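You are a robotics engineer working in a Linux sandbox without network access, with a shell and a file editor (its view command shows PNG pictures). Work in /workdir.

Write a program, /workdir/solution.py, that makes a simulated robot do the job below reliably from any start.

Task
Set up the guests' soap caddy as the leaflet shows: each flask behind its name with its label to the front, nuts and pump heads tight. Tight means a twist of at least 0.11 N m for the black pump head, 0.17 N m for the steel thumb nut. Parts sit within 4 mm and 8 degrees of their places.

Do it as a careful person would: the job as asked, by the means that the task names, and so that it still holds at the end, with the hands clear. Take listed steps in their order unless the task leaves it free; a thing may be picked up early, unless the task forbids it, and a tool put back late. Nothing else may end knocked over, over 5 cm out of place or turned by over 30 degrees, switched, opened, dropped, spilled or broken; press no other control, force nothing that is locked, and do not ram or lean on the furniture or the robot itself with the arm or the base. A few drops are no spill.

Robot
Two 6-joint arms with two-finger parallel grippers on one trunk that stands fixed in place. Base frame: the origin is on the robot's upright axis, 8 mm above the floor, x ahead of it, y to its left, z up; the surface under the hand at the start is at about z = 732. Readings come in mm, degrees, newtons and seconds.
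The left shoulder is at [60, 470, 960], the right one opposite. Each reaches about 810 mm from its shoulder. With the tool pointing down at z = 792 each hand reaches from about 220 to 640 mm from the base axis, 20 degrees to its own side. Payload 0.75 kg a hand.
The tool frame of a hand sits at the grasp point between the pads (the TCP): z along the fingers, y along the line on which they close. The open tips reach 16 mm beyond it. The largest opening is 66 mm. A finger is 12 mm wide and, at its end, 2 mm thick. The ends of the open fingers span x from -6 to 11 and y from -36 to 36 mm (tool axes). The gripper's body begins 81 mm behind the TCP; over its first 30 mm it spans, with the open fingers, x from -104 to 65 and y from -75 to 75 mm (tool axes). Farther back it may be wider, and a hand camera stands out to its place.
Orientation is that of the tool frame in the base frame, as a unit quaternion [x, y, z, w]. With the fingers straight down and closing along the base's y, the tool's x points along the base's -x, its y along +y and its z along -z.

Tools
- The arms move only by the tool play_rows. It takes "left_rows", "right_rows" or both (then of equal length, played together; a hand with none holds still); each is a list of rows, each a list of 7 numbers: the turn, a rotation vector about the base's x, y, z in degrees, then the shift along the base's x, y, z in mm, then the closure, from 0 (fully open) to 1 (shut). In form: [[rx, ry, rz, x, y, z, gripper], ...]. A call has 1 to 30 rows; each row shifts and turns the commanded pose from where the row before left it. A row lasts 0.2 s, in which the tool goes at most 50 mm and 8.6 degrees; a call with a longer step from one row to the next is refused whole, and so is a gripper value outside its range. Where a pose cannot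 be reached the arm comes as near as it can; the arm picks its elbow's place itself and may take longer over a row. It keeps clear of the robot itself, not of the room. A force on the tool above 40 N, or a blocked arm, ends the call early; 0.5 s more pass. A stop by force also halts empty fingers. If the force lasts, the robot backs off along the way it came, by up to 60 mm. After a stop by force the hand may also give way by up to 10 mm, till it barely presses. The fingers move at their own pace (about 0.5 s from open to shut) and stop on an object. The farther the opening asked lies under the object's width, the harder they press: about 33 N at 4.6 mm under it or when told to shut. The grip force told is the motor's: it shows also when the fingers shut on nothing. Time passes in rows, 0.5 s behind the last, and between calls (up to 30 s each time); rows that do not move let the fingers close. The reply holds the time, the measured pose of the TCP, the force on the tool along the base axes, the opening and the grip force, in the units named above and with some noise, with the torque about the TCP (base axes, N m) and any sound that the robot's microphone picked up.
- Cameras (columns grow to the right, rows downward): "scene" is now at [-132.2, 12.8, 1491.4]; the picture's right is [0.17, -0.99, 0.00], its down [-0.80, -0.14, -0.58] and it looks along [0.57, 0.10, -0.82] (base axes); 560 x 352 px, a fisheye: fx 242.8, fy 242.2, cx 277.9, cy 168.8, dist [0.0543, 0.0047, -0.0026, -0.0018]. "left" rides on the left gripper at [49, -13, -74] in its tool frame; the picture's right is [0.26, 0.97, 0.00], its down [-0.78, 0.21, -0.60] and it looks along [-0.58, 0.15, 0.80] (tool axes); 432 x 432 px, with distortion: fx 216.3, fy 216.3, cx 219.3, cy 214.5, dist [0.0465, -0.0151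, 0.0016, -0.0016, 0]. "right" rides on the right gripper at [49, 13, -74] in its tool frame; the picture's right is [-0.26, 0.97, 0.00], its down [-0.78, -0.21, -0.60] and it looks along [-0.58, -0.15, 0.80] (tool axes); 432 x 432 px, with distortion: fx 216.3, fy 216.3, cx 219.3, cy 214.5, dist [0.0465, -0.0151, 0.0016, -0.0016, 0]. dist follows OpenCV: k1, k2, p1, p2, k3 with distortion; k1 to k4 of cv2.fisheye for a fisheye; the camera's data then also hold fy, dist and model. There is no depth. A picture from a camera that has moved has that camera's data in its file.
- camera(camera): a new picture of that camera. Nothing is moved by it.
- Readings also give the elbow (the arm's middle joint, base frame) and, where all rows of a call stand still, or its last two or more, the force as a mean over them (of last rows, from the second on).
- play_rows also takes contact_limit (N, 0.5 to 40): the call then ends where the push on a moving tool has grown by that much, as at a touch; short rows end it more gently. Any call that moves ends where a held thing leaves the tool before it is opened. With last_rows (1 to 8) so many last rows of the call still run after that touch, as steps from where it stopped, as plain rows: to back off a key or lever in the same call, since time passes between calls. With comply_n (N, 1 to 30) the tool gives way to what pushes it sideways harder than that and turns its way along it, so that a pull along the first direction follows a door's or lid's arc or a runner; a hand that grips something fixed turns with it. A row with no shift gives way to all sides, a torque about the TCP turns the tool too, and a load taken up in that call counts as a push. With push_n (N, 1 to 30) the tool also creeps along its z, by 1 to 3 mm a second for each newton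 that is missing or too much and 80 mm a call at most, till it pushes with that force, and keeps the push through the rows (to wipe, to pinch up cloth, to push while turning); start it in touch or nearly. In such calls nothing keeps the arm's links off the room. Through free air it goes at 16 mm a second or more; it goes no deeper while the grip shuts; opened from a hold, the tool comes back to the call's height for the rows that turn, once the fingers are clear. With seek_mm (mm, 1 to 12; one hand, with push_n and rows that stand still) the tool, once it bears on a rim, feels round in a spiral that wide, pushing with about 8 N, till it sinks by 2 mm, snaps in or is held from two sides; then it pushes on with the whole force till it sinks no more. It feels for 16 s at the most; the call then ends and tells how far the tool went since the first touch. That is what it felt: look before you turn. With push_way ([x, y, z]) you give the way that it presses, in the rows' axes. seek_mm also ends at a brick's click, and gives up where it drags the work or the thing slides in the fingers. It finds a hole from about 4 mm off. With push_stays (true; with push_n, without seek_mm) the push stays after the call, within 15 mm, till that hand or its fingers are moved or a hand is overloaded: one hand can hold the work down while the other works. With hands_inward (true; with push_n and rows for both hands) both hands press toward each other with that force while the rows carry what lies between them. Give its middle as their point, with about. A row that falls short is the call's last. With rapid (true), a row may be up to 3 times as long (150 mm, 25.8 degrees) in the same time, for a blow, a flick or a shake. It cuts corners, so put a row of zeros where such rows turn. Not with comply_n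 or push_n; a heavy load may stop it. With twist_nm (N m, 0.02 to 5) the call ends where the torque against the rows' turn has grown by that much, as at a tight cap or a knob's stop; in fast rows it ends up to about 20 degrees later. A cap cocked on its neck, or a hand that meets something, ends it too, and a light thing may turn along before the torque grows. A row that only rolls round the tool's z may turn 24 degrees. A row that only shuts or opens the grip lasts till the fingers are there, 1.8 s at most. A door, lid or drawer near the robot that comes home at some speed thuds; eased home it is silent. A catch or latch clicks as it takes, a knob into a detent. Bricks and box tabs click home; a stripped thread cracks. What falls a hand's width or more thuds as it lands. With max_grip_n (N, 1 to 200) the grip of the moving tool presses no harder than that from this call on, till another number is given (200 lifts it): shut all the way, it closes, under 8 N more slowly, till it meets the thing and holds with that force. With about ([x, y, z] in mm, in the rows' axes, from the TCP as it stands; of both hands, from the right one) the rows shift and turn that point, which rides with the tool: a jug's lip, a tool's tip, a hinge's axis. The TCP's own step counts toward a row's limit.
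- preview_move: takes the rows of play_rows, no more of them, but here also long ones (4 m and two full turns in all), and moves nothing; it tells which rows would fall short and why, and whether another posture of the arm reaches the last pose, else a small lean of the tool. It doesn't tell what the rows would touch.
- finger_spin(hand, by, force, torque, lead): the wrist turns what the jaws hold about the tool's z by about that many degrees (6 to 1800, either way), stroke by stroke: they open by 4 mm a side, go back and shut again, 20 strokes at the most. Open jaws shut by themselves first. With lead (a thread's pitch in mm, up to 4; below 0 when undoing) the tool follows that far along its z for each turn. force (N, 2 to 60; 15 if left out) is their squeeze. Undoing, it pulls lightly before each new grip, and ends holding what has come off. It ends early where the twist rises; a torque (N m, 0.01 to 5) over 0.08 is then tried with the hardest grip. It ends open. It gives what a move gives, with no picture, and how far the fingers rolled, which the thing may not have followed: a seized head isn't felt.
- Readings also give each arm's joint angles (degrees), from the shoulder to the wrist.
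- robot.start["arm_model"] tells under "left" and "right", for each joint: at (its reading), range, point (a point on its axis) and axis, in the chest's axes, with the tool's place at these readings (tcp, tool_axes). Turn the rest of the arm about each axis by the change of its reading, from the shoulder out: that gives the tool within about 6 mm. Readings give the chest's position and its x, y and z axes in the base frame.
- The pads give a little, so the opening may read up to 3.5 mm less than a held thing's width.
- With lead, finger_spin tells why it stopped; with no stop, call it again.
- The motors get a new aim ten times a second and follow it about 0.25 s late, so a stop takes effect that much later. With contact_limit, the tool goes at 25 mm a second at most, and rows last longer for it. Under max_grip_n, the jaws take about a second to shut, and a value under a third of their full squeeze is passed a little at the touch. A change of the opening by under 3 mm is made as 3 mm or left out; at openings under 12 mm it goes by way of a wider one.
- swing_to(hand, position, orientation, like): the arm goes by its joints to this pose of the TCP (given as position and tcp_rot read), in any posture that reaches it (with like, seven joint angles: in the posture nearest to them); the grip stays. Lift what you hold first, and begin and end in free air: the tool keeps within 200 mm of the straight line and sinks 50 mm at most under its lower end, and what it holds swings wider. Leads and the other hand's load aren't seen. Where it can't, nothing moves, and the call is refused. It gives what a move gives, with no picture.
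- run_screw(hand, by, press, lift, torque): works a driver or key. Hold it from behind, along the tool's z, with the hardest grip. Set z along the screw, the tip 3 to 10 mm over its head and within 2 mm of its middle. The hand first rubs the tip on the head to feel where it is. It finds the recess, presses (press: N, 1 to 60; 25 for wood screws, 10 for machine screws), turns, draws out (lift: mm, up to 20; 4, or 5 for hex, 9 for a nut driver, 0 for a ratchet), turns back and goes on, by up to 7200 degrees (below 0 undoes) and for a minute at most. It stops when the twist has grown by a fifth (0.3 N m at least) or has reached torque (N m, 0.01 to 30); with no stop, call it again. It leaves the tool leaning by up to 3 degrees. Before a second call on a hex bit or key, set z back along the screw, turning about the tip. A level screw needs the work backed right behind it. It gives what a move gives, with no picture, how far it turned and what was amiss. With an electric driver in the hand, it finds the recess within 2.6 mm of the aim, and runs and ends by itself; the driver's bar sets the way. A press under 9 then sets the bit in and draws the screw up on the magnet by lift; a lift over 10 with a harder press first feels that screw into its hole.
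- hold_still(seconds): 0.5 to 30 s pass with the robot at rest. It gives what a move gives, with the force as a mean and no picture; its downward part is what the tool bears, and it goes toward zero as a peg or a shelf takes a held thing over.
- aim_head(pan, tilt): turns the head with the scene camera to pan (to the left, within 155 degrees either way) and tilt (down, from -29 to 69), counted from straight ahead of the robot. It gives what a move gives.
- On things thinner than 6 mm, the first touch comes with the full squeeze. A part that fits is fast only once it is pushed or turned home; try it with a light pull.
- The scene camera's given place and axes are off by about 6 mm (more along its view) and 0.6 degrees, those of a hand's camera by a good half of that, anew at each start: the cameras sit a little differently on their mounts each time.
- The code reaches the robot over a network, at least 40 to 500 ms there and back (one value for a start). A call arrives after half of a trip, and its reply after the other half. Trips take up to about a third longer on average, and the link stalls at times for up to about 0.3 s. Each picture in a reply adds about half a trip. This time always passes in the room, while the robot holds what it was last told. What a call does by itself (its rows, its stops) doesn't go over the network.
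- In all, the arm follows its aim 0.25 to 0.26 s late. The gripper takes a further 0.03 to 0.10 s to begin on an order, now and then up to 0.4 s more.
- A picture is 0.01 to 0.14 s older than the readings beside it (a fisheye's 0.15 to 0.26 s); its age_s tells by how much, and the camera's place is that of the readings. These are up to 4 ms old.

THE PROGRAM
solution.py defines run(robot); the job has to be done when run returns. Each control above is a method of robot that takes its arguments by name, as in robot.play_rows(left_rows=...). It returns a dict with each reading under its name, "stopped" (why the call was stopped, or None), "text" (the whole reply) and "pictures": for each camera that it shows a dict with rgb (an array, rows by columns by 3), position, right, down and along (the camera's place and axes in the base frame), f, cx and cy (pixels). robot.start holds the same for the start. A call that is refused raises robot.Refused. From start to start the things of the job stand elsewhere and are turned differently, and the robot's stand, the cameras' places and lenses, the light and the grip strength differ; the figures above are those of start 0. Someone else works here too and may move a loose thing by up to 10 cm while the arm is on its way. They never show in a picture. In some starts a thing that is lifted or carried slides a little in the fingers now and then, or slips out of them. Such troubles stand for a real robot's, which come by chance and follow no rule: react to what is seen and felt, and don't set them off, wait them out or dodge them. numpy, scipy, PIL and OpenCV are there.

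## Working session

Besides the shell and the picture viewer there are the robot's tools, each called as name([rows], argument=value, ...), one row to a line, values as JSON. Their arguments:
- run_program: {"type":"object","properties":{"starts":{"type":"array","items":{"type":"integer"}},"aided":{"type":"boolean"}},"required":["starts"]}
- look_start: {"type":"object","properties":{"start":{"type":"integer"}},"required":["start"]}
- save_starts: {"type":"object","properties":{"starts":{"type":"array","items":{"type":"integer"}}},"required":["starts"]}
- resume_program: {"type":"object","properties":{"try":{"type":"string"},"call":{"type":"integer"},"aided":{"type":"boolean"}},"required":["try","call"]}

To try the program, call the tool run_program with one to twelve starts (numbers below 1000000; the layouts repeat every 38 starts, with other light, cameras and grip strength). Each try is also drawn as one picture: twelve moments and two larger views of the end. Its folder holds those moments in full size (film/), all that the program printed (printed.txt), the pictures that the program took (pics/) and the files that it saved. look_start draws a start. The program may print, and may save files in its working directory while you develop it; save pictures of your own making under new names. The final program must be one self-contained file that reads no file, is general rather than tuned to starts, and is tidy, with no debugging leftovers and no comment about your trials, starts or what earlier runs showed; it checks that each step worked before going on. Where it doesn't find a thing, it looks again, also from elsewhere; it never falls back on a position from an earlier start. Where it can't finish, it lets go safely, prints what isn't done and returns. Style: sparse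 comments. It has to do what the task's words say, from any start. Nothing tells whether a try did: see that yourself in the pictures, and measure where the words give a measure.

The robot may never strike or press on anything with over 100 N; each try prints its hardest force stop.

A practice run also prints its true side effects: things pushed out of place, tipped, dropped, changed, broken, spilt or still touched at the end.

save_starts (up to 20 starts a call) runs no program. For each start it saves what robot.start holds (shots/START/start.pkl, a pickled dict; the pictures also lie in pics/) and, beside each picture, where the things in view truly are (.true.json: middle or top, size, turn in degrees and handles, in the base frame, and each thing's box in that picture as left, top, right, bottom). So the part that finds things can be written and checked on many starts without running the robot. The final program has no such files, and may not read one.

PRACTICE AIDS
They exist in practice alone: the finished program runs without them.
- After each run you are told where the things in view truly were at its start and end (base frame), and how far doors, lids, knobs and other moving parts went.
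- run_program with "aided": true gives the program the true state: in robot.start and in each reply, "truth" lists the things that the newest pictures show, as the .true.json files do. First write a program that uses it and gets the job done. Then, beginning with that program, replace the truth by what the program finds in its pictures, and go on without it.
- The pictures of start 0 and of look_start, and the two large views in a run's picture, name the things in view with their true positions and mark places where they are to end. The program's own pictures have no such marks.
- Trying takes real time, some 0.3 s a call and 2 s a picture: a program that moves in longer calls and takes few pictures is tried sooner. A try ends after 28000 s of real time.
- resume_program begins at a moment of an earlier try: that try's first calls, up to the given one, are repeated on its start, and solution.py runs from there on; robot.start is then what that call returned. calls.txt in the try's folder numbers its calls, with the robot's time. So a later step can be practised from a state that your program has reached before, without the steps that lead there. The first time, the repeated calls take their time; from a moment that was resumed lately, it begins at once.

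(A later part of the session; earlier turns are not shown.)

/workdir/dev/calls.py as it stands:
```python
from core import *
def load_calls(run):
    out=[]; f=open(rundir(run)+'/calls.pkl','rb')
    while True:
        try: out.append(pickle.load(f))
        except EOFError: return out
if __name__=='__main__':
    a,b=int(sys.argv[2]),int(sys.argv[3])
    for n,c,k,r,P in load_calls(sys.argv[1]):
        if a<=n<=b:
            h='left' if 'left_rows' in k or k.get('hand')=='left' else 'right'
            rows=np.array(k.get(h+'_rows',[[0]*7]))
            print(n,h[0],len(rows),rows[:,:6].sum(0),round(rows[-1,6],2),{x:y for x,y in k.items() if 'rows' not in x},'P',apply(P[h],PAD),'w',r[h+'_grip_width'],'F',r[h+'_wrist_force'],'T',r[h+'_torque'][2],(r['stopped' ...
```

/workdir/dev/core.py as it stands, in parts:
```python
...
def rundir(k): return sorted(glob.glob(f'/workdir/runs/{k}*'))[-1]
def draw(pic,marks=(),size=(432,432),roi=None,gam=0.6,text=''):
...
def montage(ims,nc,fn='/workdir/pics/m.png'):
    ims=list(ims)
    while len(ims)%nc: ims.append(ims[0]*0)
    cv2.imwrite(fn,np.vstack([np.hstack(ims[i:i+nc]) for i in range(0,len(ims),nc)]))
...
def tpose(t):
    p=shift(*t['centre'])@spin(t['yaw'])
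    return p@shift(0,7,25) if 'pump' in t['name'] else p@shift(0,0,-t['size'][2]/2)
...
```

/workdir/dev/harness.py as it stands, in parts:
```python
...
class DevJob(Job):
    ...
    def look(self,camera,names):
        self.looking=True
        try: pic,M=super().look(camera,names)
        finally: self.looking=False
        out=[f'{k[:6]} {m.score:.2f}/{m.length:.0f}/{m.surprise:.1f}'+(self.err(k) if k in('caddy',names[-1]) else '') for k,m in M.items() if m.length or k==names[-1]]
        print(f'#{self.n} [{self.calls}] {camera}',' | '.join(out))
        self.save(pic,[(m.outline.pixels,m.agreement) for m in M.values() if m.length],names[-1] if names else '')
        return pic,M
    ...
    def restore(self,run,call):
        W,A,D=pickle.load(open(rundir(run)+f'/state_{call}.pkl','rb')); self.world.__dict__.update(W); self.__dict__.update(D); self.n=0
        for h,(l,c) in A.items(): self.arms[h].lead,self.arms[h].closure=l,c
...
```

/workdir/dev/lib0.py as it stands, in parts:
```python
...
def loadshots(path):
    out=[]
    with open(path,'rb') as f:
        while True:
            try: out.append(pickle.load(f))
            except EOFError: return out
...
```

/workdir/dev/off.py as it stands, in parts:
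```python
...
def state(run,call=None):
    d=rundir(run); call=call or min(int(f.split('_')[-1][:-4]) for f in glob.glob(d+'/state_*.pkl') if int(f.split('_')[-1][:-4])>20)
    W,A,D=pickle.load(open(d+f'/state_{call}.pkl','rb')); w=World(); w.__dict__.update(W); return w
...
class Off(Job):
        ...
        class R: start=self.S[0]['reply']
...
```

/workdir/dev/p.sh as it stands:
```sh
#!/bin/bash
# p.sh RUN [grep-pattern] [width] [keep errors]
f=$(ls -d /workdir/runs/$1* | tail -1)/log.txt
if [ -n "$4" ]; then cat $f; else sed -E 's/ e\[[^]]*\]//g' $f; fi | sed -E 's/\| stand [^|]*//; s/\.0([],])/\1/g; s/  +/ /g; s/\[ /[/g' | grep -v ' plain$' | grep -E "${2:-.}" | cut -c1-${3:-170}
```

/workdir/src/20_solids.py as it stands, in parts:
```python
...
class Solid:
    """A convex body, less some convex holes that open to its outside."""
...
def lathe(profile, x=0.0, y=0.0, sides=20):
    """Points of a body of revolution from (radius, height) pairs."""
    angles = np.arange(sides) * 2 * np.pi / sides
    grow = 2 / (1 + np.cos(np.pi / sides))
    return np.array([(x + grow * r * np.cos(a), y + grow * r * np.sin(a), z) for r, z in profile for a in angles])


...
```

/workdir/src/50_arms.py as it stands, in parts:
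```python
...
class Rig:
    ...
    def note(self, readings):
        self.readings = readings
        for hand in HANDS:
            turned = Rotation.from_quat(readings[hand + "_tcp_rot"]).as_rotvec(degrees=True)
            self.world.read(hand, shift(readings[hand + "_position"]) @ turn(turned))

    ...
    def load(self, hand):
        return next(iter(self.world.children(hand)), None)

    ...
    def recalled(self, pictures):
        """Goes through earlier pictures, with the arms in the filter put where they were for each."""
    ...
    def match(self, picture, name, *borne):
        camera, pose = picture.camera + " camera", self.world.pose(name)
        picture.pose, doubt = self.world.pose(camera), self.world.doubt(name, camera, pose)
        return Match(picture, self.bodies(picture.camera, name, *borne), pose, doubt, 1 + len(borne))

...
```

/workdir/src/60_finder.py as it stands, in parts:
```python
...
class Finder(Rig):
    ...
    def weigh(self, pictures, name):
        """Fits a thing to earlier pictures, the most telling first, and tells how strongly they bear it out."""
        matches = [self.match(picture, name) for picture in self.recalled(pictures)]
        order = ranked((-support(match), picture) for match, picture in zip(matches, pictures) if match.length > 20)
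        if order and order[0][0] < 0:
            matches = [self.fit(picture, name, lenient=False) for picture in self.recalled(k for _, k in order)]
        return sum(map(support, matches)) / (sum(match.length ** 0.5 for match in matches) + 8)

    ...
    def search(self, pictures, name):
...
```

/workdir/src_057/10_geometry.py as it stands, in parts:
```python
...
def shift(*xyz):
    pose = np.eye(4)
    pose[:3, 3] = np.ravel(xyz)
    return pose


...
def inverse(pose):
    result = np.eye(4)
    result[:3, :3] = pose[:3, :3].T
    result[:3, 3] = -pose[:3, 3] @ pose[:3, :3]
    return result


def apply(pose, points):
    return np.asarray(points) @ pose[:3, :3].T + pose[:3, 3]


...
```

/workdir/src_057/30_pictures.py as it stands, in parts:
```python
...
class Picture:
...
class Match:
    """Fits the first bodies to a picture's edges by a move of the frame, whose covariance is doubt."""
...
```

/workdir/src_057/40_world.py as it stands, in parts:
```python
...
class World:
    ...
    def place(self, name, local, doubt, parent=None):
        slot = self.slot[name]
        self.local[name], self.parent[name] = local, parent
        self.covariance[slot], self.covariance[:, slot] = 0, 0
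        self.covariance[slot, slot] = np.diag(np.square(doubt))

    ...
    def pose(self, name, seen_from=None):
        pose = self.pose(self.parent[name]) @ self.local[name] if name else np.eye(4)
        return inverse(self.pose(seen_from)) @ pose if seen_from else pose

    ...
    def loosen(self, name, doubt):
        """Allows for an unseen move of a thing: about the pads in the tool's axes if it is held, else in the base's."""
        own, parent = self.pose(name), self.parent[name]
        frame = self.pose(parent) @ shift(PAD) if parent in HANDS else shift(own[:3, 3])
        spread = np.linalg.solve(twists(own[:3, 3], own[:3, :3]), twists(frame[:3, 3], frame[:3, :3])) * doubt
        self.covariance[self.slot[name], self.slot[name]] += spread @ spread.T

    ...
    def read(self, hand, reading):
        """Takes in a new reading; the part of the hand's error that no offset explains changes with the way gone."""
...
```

View /workdir/pics/m.png

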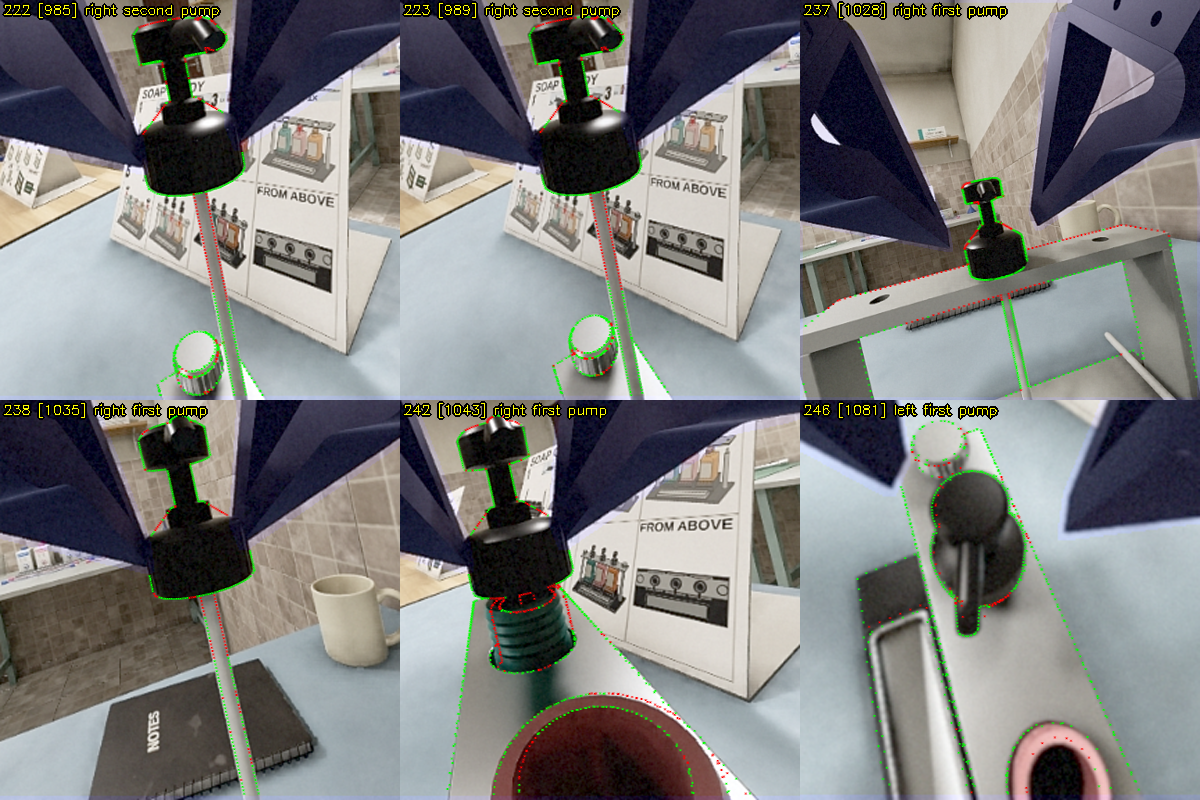

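```bash
cd /workdir/dev; ./p.sh 063_start412 '^#22[0-3] ' 230 e; timeout 100 python3 calls.py 063_start412 984 991 | cut -c1-200; cat > t9.py <<'E'
from core import *
S=loadshots(rundir(sys.argv[1])+'/shots.pkl')
for i in eval(sys.argv[2]):
    s=S[i]; P=s['poses']; n=sys.argv[3]; f=sys.argv[4]; r=inverse(P[f])@P[n]
    print(i,'est',r[:3,3],'tip',apply(r,(0,0,-98)),'centre',apply(P[n],(0,-7,-25)),'flask',apply(P[f],(0,0,71)),[(t['name'][:10],t['centre'],t['tilt']) for t in s['truth'] if 'pump' in t['name'] or f.split()[0] in t['name']])
E
timeout 100 python3 t9.py 063_start412 "[222,223]" "second pump" "teal flask"
```

```text
#220 [979] right stand 0.61/709/1.4 | second 0.72/470/0.6 e[1.2 -1.4 1.3 2.8]
#221 [983] right stand 0.77/107/1.0 | second 0.63/602/1.0 e[1.5 -2.2 1.8 2.3]
#222 [985] right whole 0.65/255/2.0 | plate 0.75/50/1.3 | first 0.63/210/3.0 | second 0.52/608/1.4 e[2.5 -0.9 1.2 2.9]
#223 [989] right whole 0.67/300/1.5 | plate 0.79/84/1.2 | first 0.63/212/2.0 | second 0.54/610/0.5 e[2.2 -1.3 2.1 2.1]
984 r 26 [  3.1   4.   72.5 -81.8 253.6  -8.6] 1.0 {} P [ 459.8   95.5 1005. ] w 31.2 F [1.5, 2.2, 2.9] T 0.01 
986 r 4 [ 1.3 -1.4 -0.1 -6.3 -2.1 24.7] 1.0 {} P [456.3  94.9 995.8] w 31.2 F [9.9, 13.1, 0.7] T 0.02 
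987 r 4 [ -1.7   1.7  -0.1   2.2   3.6 -23.5] 1.0 {} P [455.8  94.7 999.5] w 31.2 F [-8.6, -10.9, -4.2] T 0.0 
988 r 3 [ 0.7 -0.5 -0.2  1.3  1.5  2.1] 1.0 {} P [ 456.9   95.7 1000.8] w 31.2 F [-6.2, -9.3, -1.2] T 0.05 
990 r 11 [  0.    0.3   0.5   0.   -2.  -83.8] 1.0 {} P [463.  106.9 987.5] w 30.4 F [5.2, 7.0, 27.2] T 0.05 
991 r 5 [ -7.1   3.7   0.4  -5.8 -11.5 -68.5] 1.0 {} P [453.2  93.8 889.7] w 0.0 F [0.2, -0.3, -1.2] T -0.05 stopped in row 4 (right hand): the held thing left
222 est [  0.5   3.5 249.7] tip [  0.5   4.7 151.7] centre [458.1  91.8 965.8] flask [455.5  97.7 812.3] [('teal shamp', [457.0, 95.0, 811.0], 0), ('black pump', [459.0, 90.0, 963.0], 2), ('black pump', [540.0, -230.0, 819.0], 0), ('black pump', [529.0, -316.0, 743.0], 90)]
223 est [ -1.6   1.9 244.8] tip [ -1.5   1.6 146.8] centre [455.6  90.4 961. ] flask [455.6  97.6 812.3] [('teal shamp', [457.0, 95.0, 811.0], 0), ('black pump', [457.0, 88.0, 959.0], 2), ('black pump', [540.0, -230.0, 819.0], 0), ('black pump', [529.0, -316.0, 743.0], 90)]
```

```bash
cd /workdir/dev; f() { ./p.sh $1 "==|DROP|Setb|choose.*$2|done" 330 | sed -n "/DROP.*$2/,\$p" | python3 -c "
import sys,re
for l in sys.stdin:
    m=re.search(r'\[([-\d., ]+)\] (True|False)',l)
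    if m and 'choose' in l:
        v=eval('['+m[1]+']')
        if 'table' not in l and max(v)<0.05: continue
        l=l.replace('['+m[1]+']',f'best {max(v)}@{v.index(max(v))}/{len(v)}')
    print(l.rstrip().replace('Setback at the ','S ').replace('CHECKPOINT ','')[:110])" | head -$3; }; declare -f f > ff.sh; f 063_start414 nut 34; echo; f 063_start402 nut 40
```

```text
!! DROP second nut from 126
S left thumb nut: injected drop
 choose second nut table best 0.32@0/11 True [320.2 56.9 731. ]
 choose second nut table best 0.15@0/12 True [320.6 57. 731.2]
== [315] second nut left lean 0 w23 to caddy cost 0.0 [-112. 25.2 143. ] 0 True
** 457 t 874.6 cpu 102 done left thumb nut
== [457] first nut right lean 20 w23 to caddy cost 0.3 [112. 25.2 143. ] 120 True
!! DROP first nut from 126
S right thumb nut: injected drop
 choose first nut table best 0.2@10/12 True [333.8 -182.8 747.4]
 choose first nut table best 0.13@20/22 True [324.5 -171.2 742.9]
== [513] first nut right lean -80 w23 to caddy cost 7.8 [112. 25.2 143. ] 120 True
** 655 t 1319.8 cpu 124 done right thumb nut
== [655] third pump right lean 20 w31.5 to orange flask cost 3.2 [0. 0. 134.] -80 False
!! DROP third pump from 269
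S pump head on the teal flask: injected drop
== [697] second pump right lean 30 w31.5 to orange flask cost 3.5 [0. 0. 134.] -80 False
== [729] second pump left lean 38 w31.5 to teal flask cost 0.9 [0. 0. 134.] 3 True
** 847 t 1651.9 cpu 146 done pump head on the teal flask
== [847] first pump right lean 52 w31.5 to pink flask cost 2.5 [0. 0. 134.] 3 True
** 1001 t 1936.9 cpu 154 done pump head on the pink flask
S pump head on the orange flask: the pump or its place is not to be seen
S pump head on the orange flask: the pump or its place is not to be seen
S pump head on the orange flask: the pump or its place is not to be seen
S pump head on the orange flask: the pump or its place is not to be seen
S pump head on the orange flask: the pump or its place is not to be seen
S pump head on the orange flask: the pump or its place is not to be seen
Not done: pump head on the orange flask

!! DROP second nut from 239
S left thumb nut: injected drop
 choose second nut table best 0.14@0/31 True [504.4 -136.1 740.5]
 choose second nut table best 0.13@10/32 True [334.7 149.2 740.5]
== [403] second nut left lean 0 w23 to caddy cost 0.0 [-112. 25.2 143. ] 0 True
S left thumb nut: the second nut is not where it was
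 choose second nut table best 0.11@0/31 True [501.4 -139. 740.9]
 choose second nut table best 0.12@10/32 True [335.2 149.5 741.1]
== [447] second nut left lean 30 w23 to caddy cost 0.7 [112. 25.2 143. ] -30 True
S right thumb nut: the second nut is not where it was
 choose second nut table best 0.12@0/32 True [476.8 -129. 741.5]
 choose second nut table best 0.11@31/32 True [335.8 155.3 741.4]
== [490] second nut left lean 38 w23 to caddy cost 0.9 [112. 25.2 143. ] 150 True
S right thumb nut: the second nut is not where it was
 choose second nut table best 0.12@20/21 True [503.5 -138.3 741.6]
 choose second nut table best 0.13@30/32 True [336.2 154.5 741.8]
== [534] second nut left lean 20 w23 to caddy cost 0.2 [-112. 25.2 143. ] 0 True
S left thumb nut: the second nut is not where it was
 choose second nut table best 0.12@10/31 True [502.5 -138.3 742. ]
 choose second nut table best 0.13@10/32 True [335.4 149.6 742.1]
== [578] second nut left lean -10 w23 to caddy cost 0.6 [-112. 25.2 143. ] 0 True
S left thumb nut: the second nut is not where it was
 choose second nut table best 0.11@30/32 True [476.6 -132.7 742.2]
 choose second nut table best 0.09@31/32 False
S right thumb nut: the nut or its place is not to be seen
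 choose second nut table best 0.09@0/32 True [506. -138.7 742.3]
 choose second nut table best 0.12@30/32 True [337.2 154.2 742.4]
== [663] second nut right lean 38 w23 to caddy cost 0.9 [112. 25.2 143. ] 60 True
S right thumb nut: the second nut is not where it was
 choose second nut table best 0.11@0/31 True [502.9 -137.8 742.3]
 choose second nut table best 0.12@10/32 True [336.4 149. 742.4]
== [710] second nut left lean -20 w23 to caddy cost 0.8 [-112. 25.2 143. ] 0 True
S left thumb nut: the second nut is not where it was
 choose second nut table best 0.12@0/32 True [477.3 -132.4 742.5]
 choose second nut table best 0.09@30/32 False
S left thumb nut: the nut or its place is not to be seen
 choose second nut table best 0.13@20/22 True [509.4 -140.8 754. ]
== [779] first nut right lean 30 w23 to caddy cost 0.6 [112. 25.2 143. ] 0 True
!! DROP first nut from 163
S right thumb nut: injected drop
```

```bash
cd /workdir/dev; . ff.sh; f 063_start416 nut 16; echo; f 063_start422 nut 12; echo; f 063_start421 nut 14; cat > t10.py <<'E'
from core import *
import re
for run in sys.argv[1:]:
    S=loadshots(rundir(run)+'/shots.pkl'); L=open(rundir(run)+'/log.txt').read().split('\n')
    for i,l in enumerate(L):
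        if 'DROP' in l:
            k=l.split()[-3]; n=int(next(x for x in L[i:] if x.startswith('#') and 'scene' in x).split()[0][1:]); seen={}
            for s in S[n:n+11]:
                for t in s['truth']:
                    if k in t['name'] and 'rest' not in t['name']: seen.setdefault((*map(int,t['centre']),t['tilt']),[]).append(s['n'])
            print(run[-3:],l[8:],'#',n,{a:len(b) for a,b in seen.items()})
E
timeout 300 python3 t10.py 063_start414 063_start402 063_start416 063_start421 063_start422
```

```text
!! DROP first nut from 62
S left thumb nut: injected drop
 choose first nut table best 0.27@0/11 True [352. -207.4 734.4]
 choose first nut caddy best 0.07@1/2 False
 choose first nut table best 0.08@10/12 False
S left thumb nut: the nut or its place is not to be seen
 choose first nut table best 0.3@0/11 True [352.2 -206.9 734.8]
 choose first nut table best 0.16@10/11 True [351.8 -208.5 750.8]
S right thumb nut: no grip takes the first nut to its place
== [539] second nut right lean 30 w23 to caddy cost 0.6 [112. 25.2 143. ] 0 True
!! DROP second nut from 93
S right thumb nut: injected drop
 choose second nut table best 0.29@10/12 True [395.6 -283.2 735.1]
 choose second nut table best 0.12@10/11 True [397.8 -285.7 751. ]
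== [596] second nut right lean 135 w23 to table cost 12.6 [290. -170. 11.5] 90 False
== [626] second nut left lean -38 w23 to caddy cost 1.5 [-112. 25.2 143. ] 0 True

!! DROP second nut from 60
S left thumb nut: injected drop
 choose second nut table best 0.33@0/11 True [322.7 -201.9 743.2]
 choose second nut table best 0.09@10/11 False
S left thumb nut: the nut or its place is not to be seen
 choose second nut table best 0.35@10/11 True [322.9 -202. 743.7]
 choose second nut table best 0.08@0/11 False
S right thumb nut: the nut or its place is not to be seen
 choose second nut table best 0.34@0/11 True [323.2 -202.5 744.1]
 choose second nut table best 0.08@0/11 False
S right thumb nut: the nut or its place is not to be seen
 choose second nut table best 0.34@0/11 True [323.3 -202.2 744.4]

!! DROP first nut from 243
S left thumb nut: injected drop
 choose first nut table best 0.32@0/11 True [399.8 41.7 729.6]
 choose first nut table best 0.11@0/11 True [399.3 41.5 729.6]
== [368] first nut left lean 0 w23 to caddy cost 0.0 [-112. 25.2 143. ] 0 True
** 515 t 1027.0 cpu 118 done left thumb nut
== [515] second nut left lean 30 w23 to caddy cost 0.6 [112. 25.2 143. ] 90 True
!! DROP second nut from 167
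S right thumb nut: injected drop
 choose second nut caddy best 0.23@1/2 True [503.4 49.7 863.2]
== [557] second nut left lean 38 w23 to caddy cost 0.9 [112. 25.2 143. ] 30 True
** 744 t 1506.3 cpu 131 done right thumb nut
== [744] third pump right lean 52 w31.5 to orange flask cost 3.9 [0. 0. 134.] 60 False
!! DROP third pump from 394
414 second nut from 126 # 84 {(313, 58, 741, 0): 11, (348, -292, 741, 0): 7}
414 first nut from 126 # 126 {(448, 141, 878, 0): 4, (325, -176, 746, 90): 11}
414 third pump from 269 # 168 {(160, -54, 757, 99): 7, (430, -271, 823, 0): 11, (435, -333, 823, 0): 11}
402 orange flask from 83 # 42 {(526, 356, 815, 0): 11, (456, 461, 815, 0): 11, (563, 137, 815, 0): 11}
402 second nut from 239 # 113 {(123, 34, 148, 180): 1, (331, -147, 752, 0): 6}
402 first nut from 163 # 272 {(275, -638, 753, 93): 11}
416 dish from 200 # 41 {(292, 295, 743, 0): 11}
416 first nut from 62 # 140 {(458, -213, 773, 0): 11, (387, -267, 744, 0): 11}
416 second nut from 93 # 185 {(387, -267, 744, 0): 11}
421 orange flask from 159 # 28 {(399, 403, 804, 0): 11, (327, 531, 804, 0): 11, (337, 246, 756, 90): 11}
421 first nut from 243 # 100 {(324, -74, 741, 0): 7, (398, 34, 741, 0): 10}
421 second nut from 167 # 142 {(498, 41, 878, 0): 8, (412, 234, 878, 0): 4}
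421 third pump from 394 # 185 {(371, 75, 757, 99): 11, (570, -166, 822, 0): 11, (579, -227, 822, 0): 11}
422 dish from 76 # 15 {(334, 262, 751, 0): 11}
422 orange flask from 152 # 43 {(514, 197, 815, 0): 11, (452, 298, 815, 0): 11, (343, 154, 777, 82): 11}
422 plate from 152 # 100 {(278, -5, 755, 24): 11}
422 second nut from 60 # 144 {(319, -203, 752, 0): 11, (413, -330, 752, 0): 5}
```

```bash
cd /workdir/dev; cat > t11.py <<'E'
from off import *
def closeups(run,call,name,n=4):
    j=Off(run,call); w=j.world; P=[]
    for s in j.S[:n]:
        j.cur=s; j.note(s['reply']); P.append(j.look(s['hand'],[k for k in('caddy','stand') if k in w.local])[0])
    return j,P
def rec(run,k=0):
    L=open(rundir(run)+'/log.txt').read().split('\n'); I=[i for i,l in enumerate(L) if 'DROP' in l and 'nut' in l]
    return int(next(l for l in L[I[k]:] if 'recovered' in l).split()[2]),' '.join(L[I[k]].split()[2:4])
CASES=[('063_start422',0),('063_start414',0),('063_start414',1),('063_start416',0),('063_start416',1),('063_start421',0)]
if __name__=='__main__':
  ims=[]
  for run,k in CASES:
    call,name=rec(run,k); j,P=closeups(run,call,name); w=j.world; base=shift(*apply(w.local[name],(0,0,10))[:2],0); st=w.state(); R=[]
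    for a in TUMBLED_NUT:
        w.restore(st); w.place(name,base@a,np.zeros(6),'table'); w.loosen(name,(0,0,12,4,4,.1)); j.weigh(P,name); l=w.local[name]
        w.restore(st); w.place(name,l,np.zeros(6),'table'); w.loosen(name,(0,0,12,4,4,.1)); R.append((j.weigh(P,name),w.state()))
    print(run,k,np.round([r[0]*100 for r in R])); w.restore(max(R,key=lambda r:r[0])[1])
    for p in list(j.recalled(P))[:0] or j.recalled(P):
        m=j.match(p,name)
        if m.length: ims.append(draw(p,[(m.outline.pixels,m.agreement)],(200,200),m.outline.pixels,text=f'{run[-3:]} {m.score:.2f}'))
  montage(ims,8)
E
timeout 500 python3 t11.py
```

```text
063_start422 0 [  8.  -0.  -4. -11.  -8. -11.  -4.  -1.  -1.   0.]
063_start414 0 [15. 10.  5.  8.  5.  4. -4. -2. -6.  7.]
063_start414 1 [ 1.  3.  3.  3.  8.  8. -5.  1. -3. 13.]
063_start416 0 [ 2.  7. -2. -8.  1.  1. -8. -3.  2. -1.]
063_start416 1 [ 3.  7. -5. -4.  2.  2. -5. -9. -4. -4.]
063_start421 0 [ 10.   3. -13.  -6.  -4.  -7.  -7.  -4.  -3.  -7.]
```

View /workdir/pics/m.png

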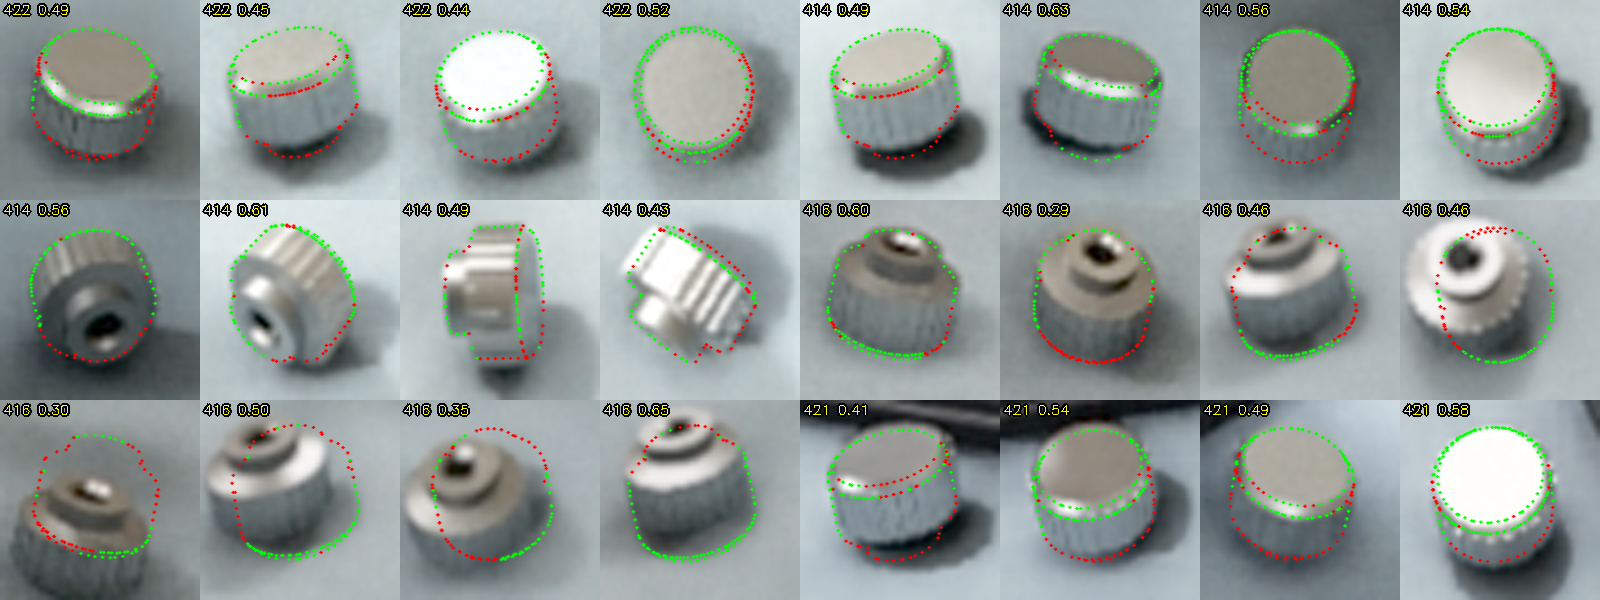

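```bash
cd /workdir/dev; cat > t12.py <<'E'
from core import *
import re
D=[]
for d in sorted(glob.glob('/workdir/runs/062*'))+[rundir('063_start412'),rundir('063_start596'),rundir('063_start386')]:
    S=loadshots(d+'/shots.pkl'); c=Counter()
    for s in S:
        n=' '.join(s['tag'].split()[2:])
        if n not in NUTS or not s['truth']: continue
        P=s['poses']; T=[tpose(t) for t in s['truth'] if 'nut' in t['name']]; C=[tpose(t) for t in s['truth'] if 'bottle caddy' in t['name']]
        if not T or not C: continue
        z=P[n][2,3]-P['table'][2,3]; near=norm(P[s['hand']][:3,3]-P[n][:3,3])<35
        k='table' if z<2 else 'own' if near and z>150 else 'side' if z>150 else 'stud' if 130<z<143 else None
        if not k or c[k,n]>=3: continue
        c[k,n]+=1; t=min(T,key=lambda t:norm(t[:3,3]-P[n][:3,3])); p=P[n].copy()
        if k!='table': p[:3,3]=(P['caddy']@inverse(C[0])@t)[:3,3]*[0,0,1]+p[:3,3]*[1,1,0]
        D.append((k,d[-3:],n,p,{a:b for a,b in s.items() if a in('hand','pic','pose','free','poses')}))
pickle.dump(D,open('nuts.pkl','wb')); print(Counter(k[0] for k in D))
E
timeout 500 python3 t12.py; cat > nutv.py <<'E'
def variant(v):
    top=Solid(lathe([(11.5, 14.4), (10.3, NUT_TOP)]), "post", top="silver"); bore=Solid(lathe([(2.6,-0.1),(2.6,2)],sides=12))
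    if v=='0': return SHAPES[NUTS[0]]
    z={'A':6.3,'B':6.3,'C':5.6,'D':6.3}[v]; k='silver' if v=='B' else 'knurl'; r=11.8 if v=='D' else 11.5
    if v=='D': top=Solid(lathe([(r, 14.4), (10.5, NUT_TOP)]), "post", top="silver")
    return [Solid(lathe([(r,z),(r,14.4)]),k),Solid(lathe([(7.3,0),(7.3,4)]),'knurl',top='silver'),Solid(lathe([(7.3,3.9),(r,z)]),'knurl' if v!='B' else 'post',top='steel'),top,bore]
for k in NUTS: SHAPES[k]=variant(sys.argv[1])
E
cat > t13.py <<'E'
from core import *
exec(open('nutv.py').read()); R={}
for k,run,n,p,s in pickle.load(open('nuts.pkl','rb')):
    pic=Picture(s['hand'],s['pic'],None); pic.free=np.unpackbits(s['free']).reshape(pic.free.shape).astype(np.float32); pic.pose=s['pose']
    B=[(SHAPES[n],p)]+[(SHAPES[a],q) for a,q in s['poses'].items() if a in SHAPES and a!=n]
    d={'table':(0,0,0,2,2,.1),'own':(.5,.5,0,1.5,1.5,2),'side':(.3,.3,0,.4,.4,2),'stud':(.2,.2,0,.5,.5,2)}[k]
    m=Match(pic,B,p,np.diag(np.square(d)))
    if m.length>20: e=m.pose[:3,3]-p[:3,3]; R.setdefault(k,[]).append((m.score,e[2],norm(e[:2])))
print(sys.argv[1],*[f'{k} {np.mean(v,0)[0]:.2f}/{np.min(v,0)[0]:.2f} z {np.mean(v,0)[1]:.1f}+-{np.std(v,0)[1]:.1f} xy {np.mean(v,0)[2]:.1f}/{np.max(v,0)[2]:.1f} |' for k,v in sorted(R.items())])
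E
for v in 0 A B C D; do timeout 200 python3 t13.py $v; done; sed -i "s/^CASES=/if sys.argv[1:]: exec(open('nutv.py').read())\nCASES=/" t11.py; (timeout 250 python3 t11.py B > o2.txt &  timeout 250 python3 t11.py A; wait; cat o2.txt)
```

```text
Counter({'table': 84, 'own': 83, 'side': 82, 'stud': 78})
0 own 0.70/0.51 z 0.6+-1.3 xy 0.4/4.2 | side 0.43/0.14 z 0.0+-1.0 xy 0.2/0.5 | stud 0.59/0.20 z 0.0+-1.2 xy 0.3/1.2 | table 0.53/0.37 z 0.0+-0.0 xy 0.1/1.1 |
A own 0.65/0.49 z 1.3+-1.7 xy 1.1/3.2 | side 0.42/0.18 z -0.2+-1.0 xy 0.2/0.8 | stud 0.57/0.28 z -0.1+-1.3 xy 0.5/1.3 | table 0.49/0.32 z 0.0+-0.0 xy 0.1/0.9 |
B own 0.59/0.33 z 1.0+-1.3 xy 1.0/6.2 | side 0.43/0.21 z -1.3+-2.1 xy 0.3/0.6 | stud 0.57/0.27 z 0.1+-1.3 xy 0.4/1.3 | table 0.58/0.41 z 0.0+-0.0 xy 0.4/3.0 |
C own 0.69/0.49 z 1.1+-1.3 xy 0.9/3.6 | side 0.44/0.19 z -0.0+-1.0 xy 0.2/0.6 | stud 0.60/0.27 z -0.1+-1.3 xy 0.4/1.4 | table 0.49/0.34 z 0.0+-0.0 xy 0.1/0.8 |
D own 0.64/0.49 z 0.7+-1.2 xy 0.6/3.4 | side 0.43/0.18 z -0.2+-1.1 xy 0.2/0.7 | stud 0.58/0.29 z -0.5+-1.7 xy 0.5/1.5 | table 0.44/0.27 z -0.0+-0.0 xy 0.6/3.1 |
063_start422 0 [  6.  -1.  -5. -12. -11.  -5.  -9.  -4.  -5.  -8.]
063_start414 0 [12.  1. -1. -1. -4. -1. -2. -1. -9.  2.]
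063_start414 1 [-3. -3. -0. -0.  7.  7. -4.  1. -2. 11.]
063_start416 0 [-1. 15. -6.  2.  2. -2. -5. -4. -3. -5.]
063_start416 1 [-3. 15. -6. -6. -3. -5. -8. -5. -3. -3.]
063_start421 0 [  8.  -2.  -9. -11. -10. -11.  -6.  -8.  -6. -13.]
063_start422 0 [ 13.   9.  -8.  -8. -12.  -6.  -7. -10. -10.  -9.]
063_start414 0 [20.  8. -3. -8. -6. -5. -5. -3. -6. -3.]
063_start414 1 [ 3. -1. 12. -1.  8.  8. -0.  3. 12. 12.]
063_start416 0 [ 2. 16. -7. -6. -8. -4. -3. -3. -3. -5.]
063_start416 1 [  1.  17.  -6. -13.  -9.  -9.  -9.  -1.  -7.  -6.]
063_start421 0 [ 18.  12.  -7.  -7. -12.  -6.  -5.  -9.  -8. -13.]
```

```bash
cd /workdir; wc -l src/*.py; cat dev/drops.txt; ls runs | tail -15
```

```text
   143 src/10_geometry.py
   103 src/20_solids.py
   108 src/25_parts.py
   191 src/30_pictures.py
   148 src/40_world.py
   112 src/45_room.py
   271 src/47_plans.py
   113 src/48_search.py
   321 src/50_arms.py
   166 src/60_finder.py
   285 src/70_skills.py
   198 src/80_job.py
  2159 total
{404:['nut','nut'],414:['nut','nut','pump'],402:['flask','nut','nut'],416:['dish','nut','nut'],418:['flask','plate','pump'],419:['flask','flask','nut'],420:['dish','plate','nut','pump'],421:['flask','nut','nut','pump'],422:['dish','flask','plate','nut']}
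062_start411
062_start413
062_start414
063_start386
063_start402
063_start404
063_start412
063_start414
063_start416
063_start418
063_start419
063_start420
063_start421
063_start422
063_start596
```

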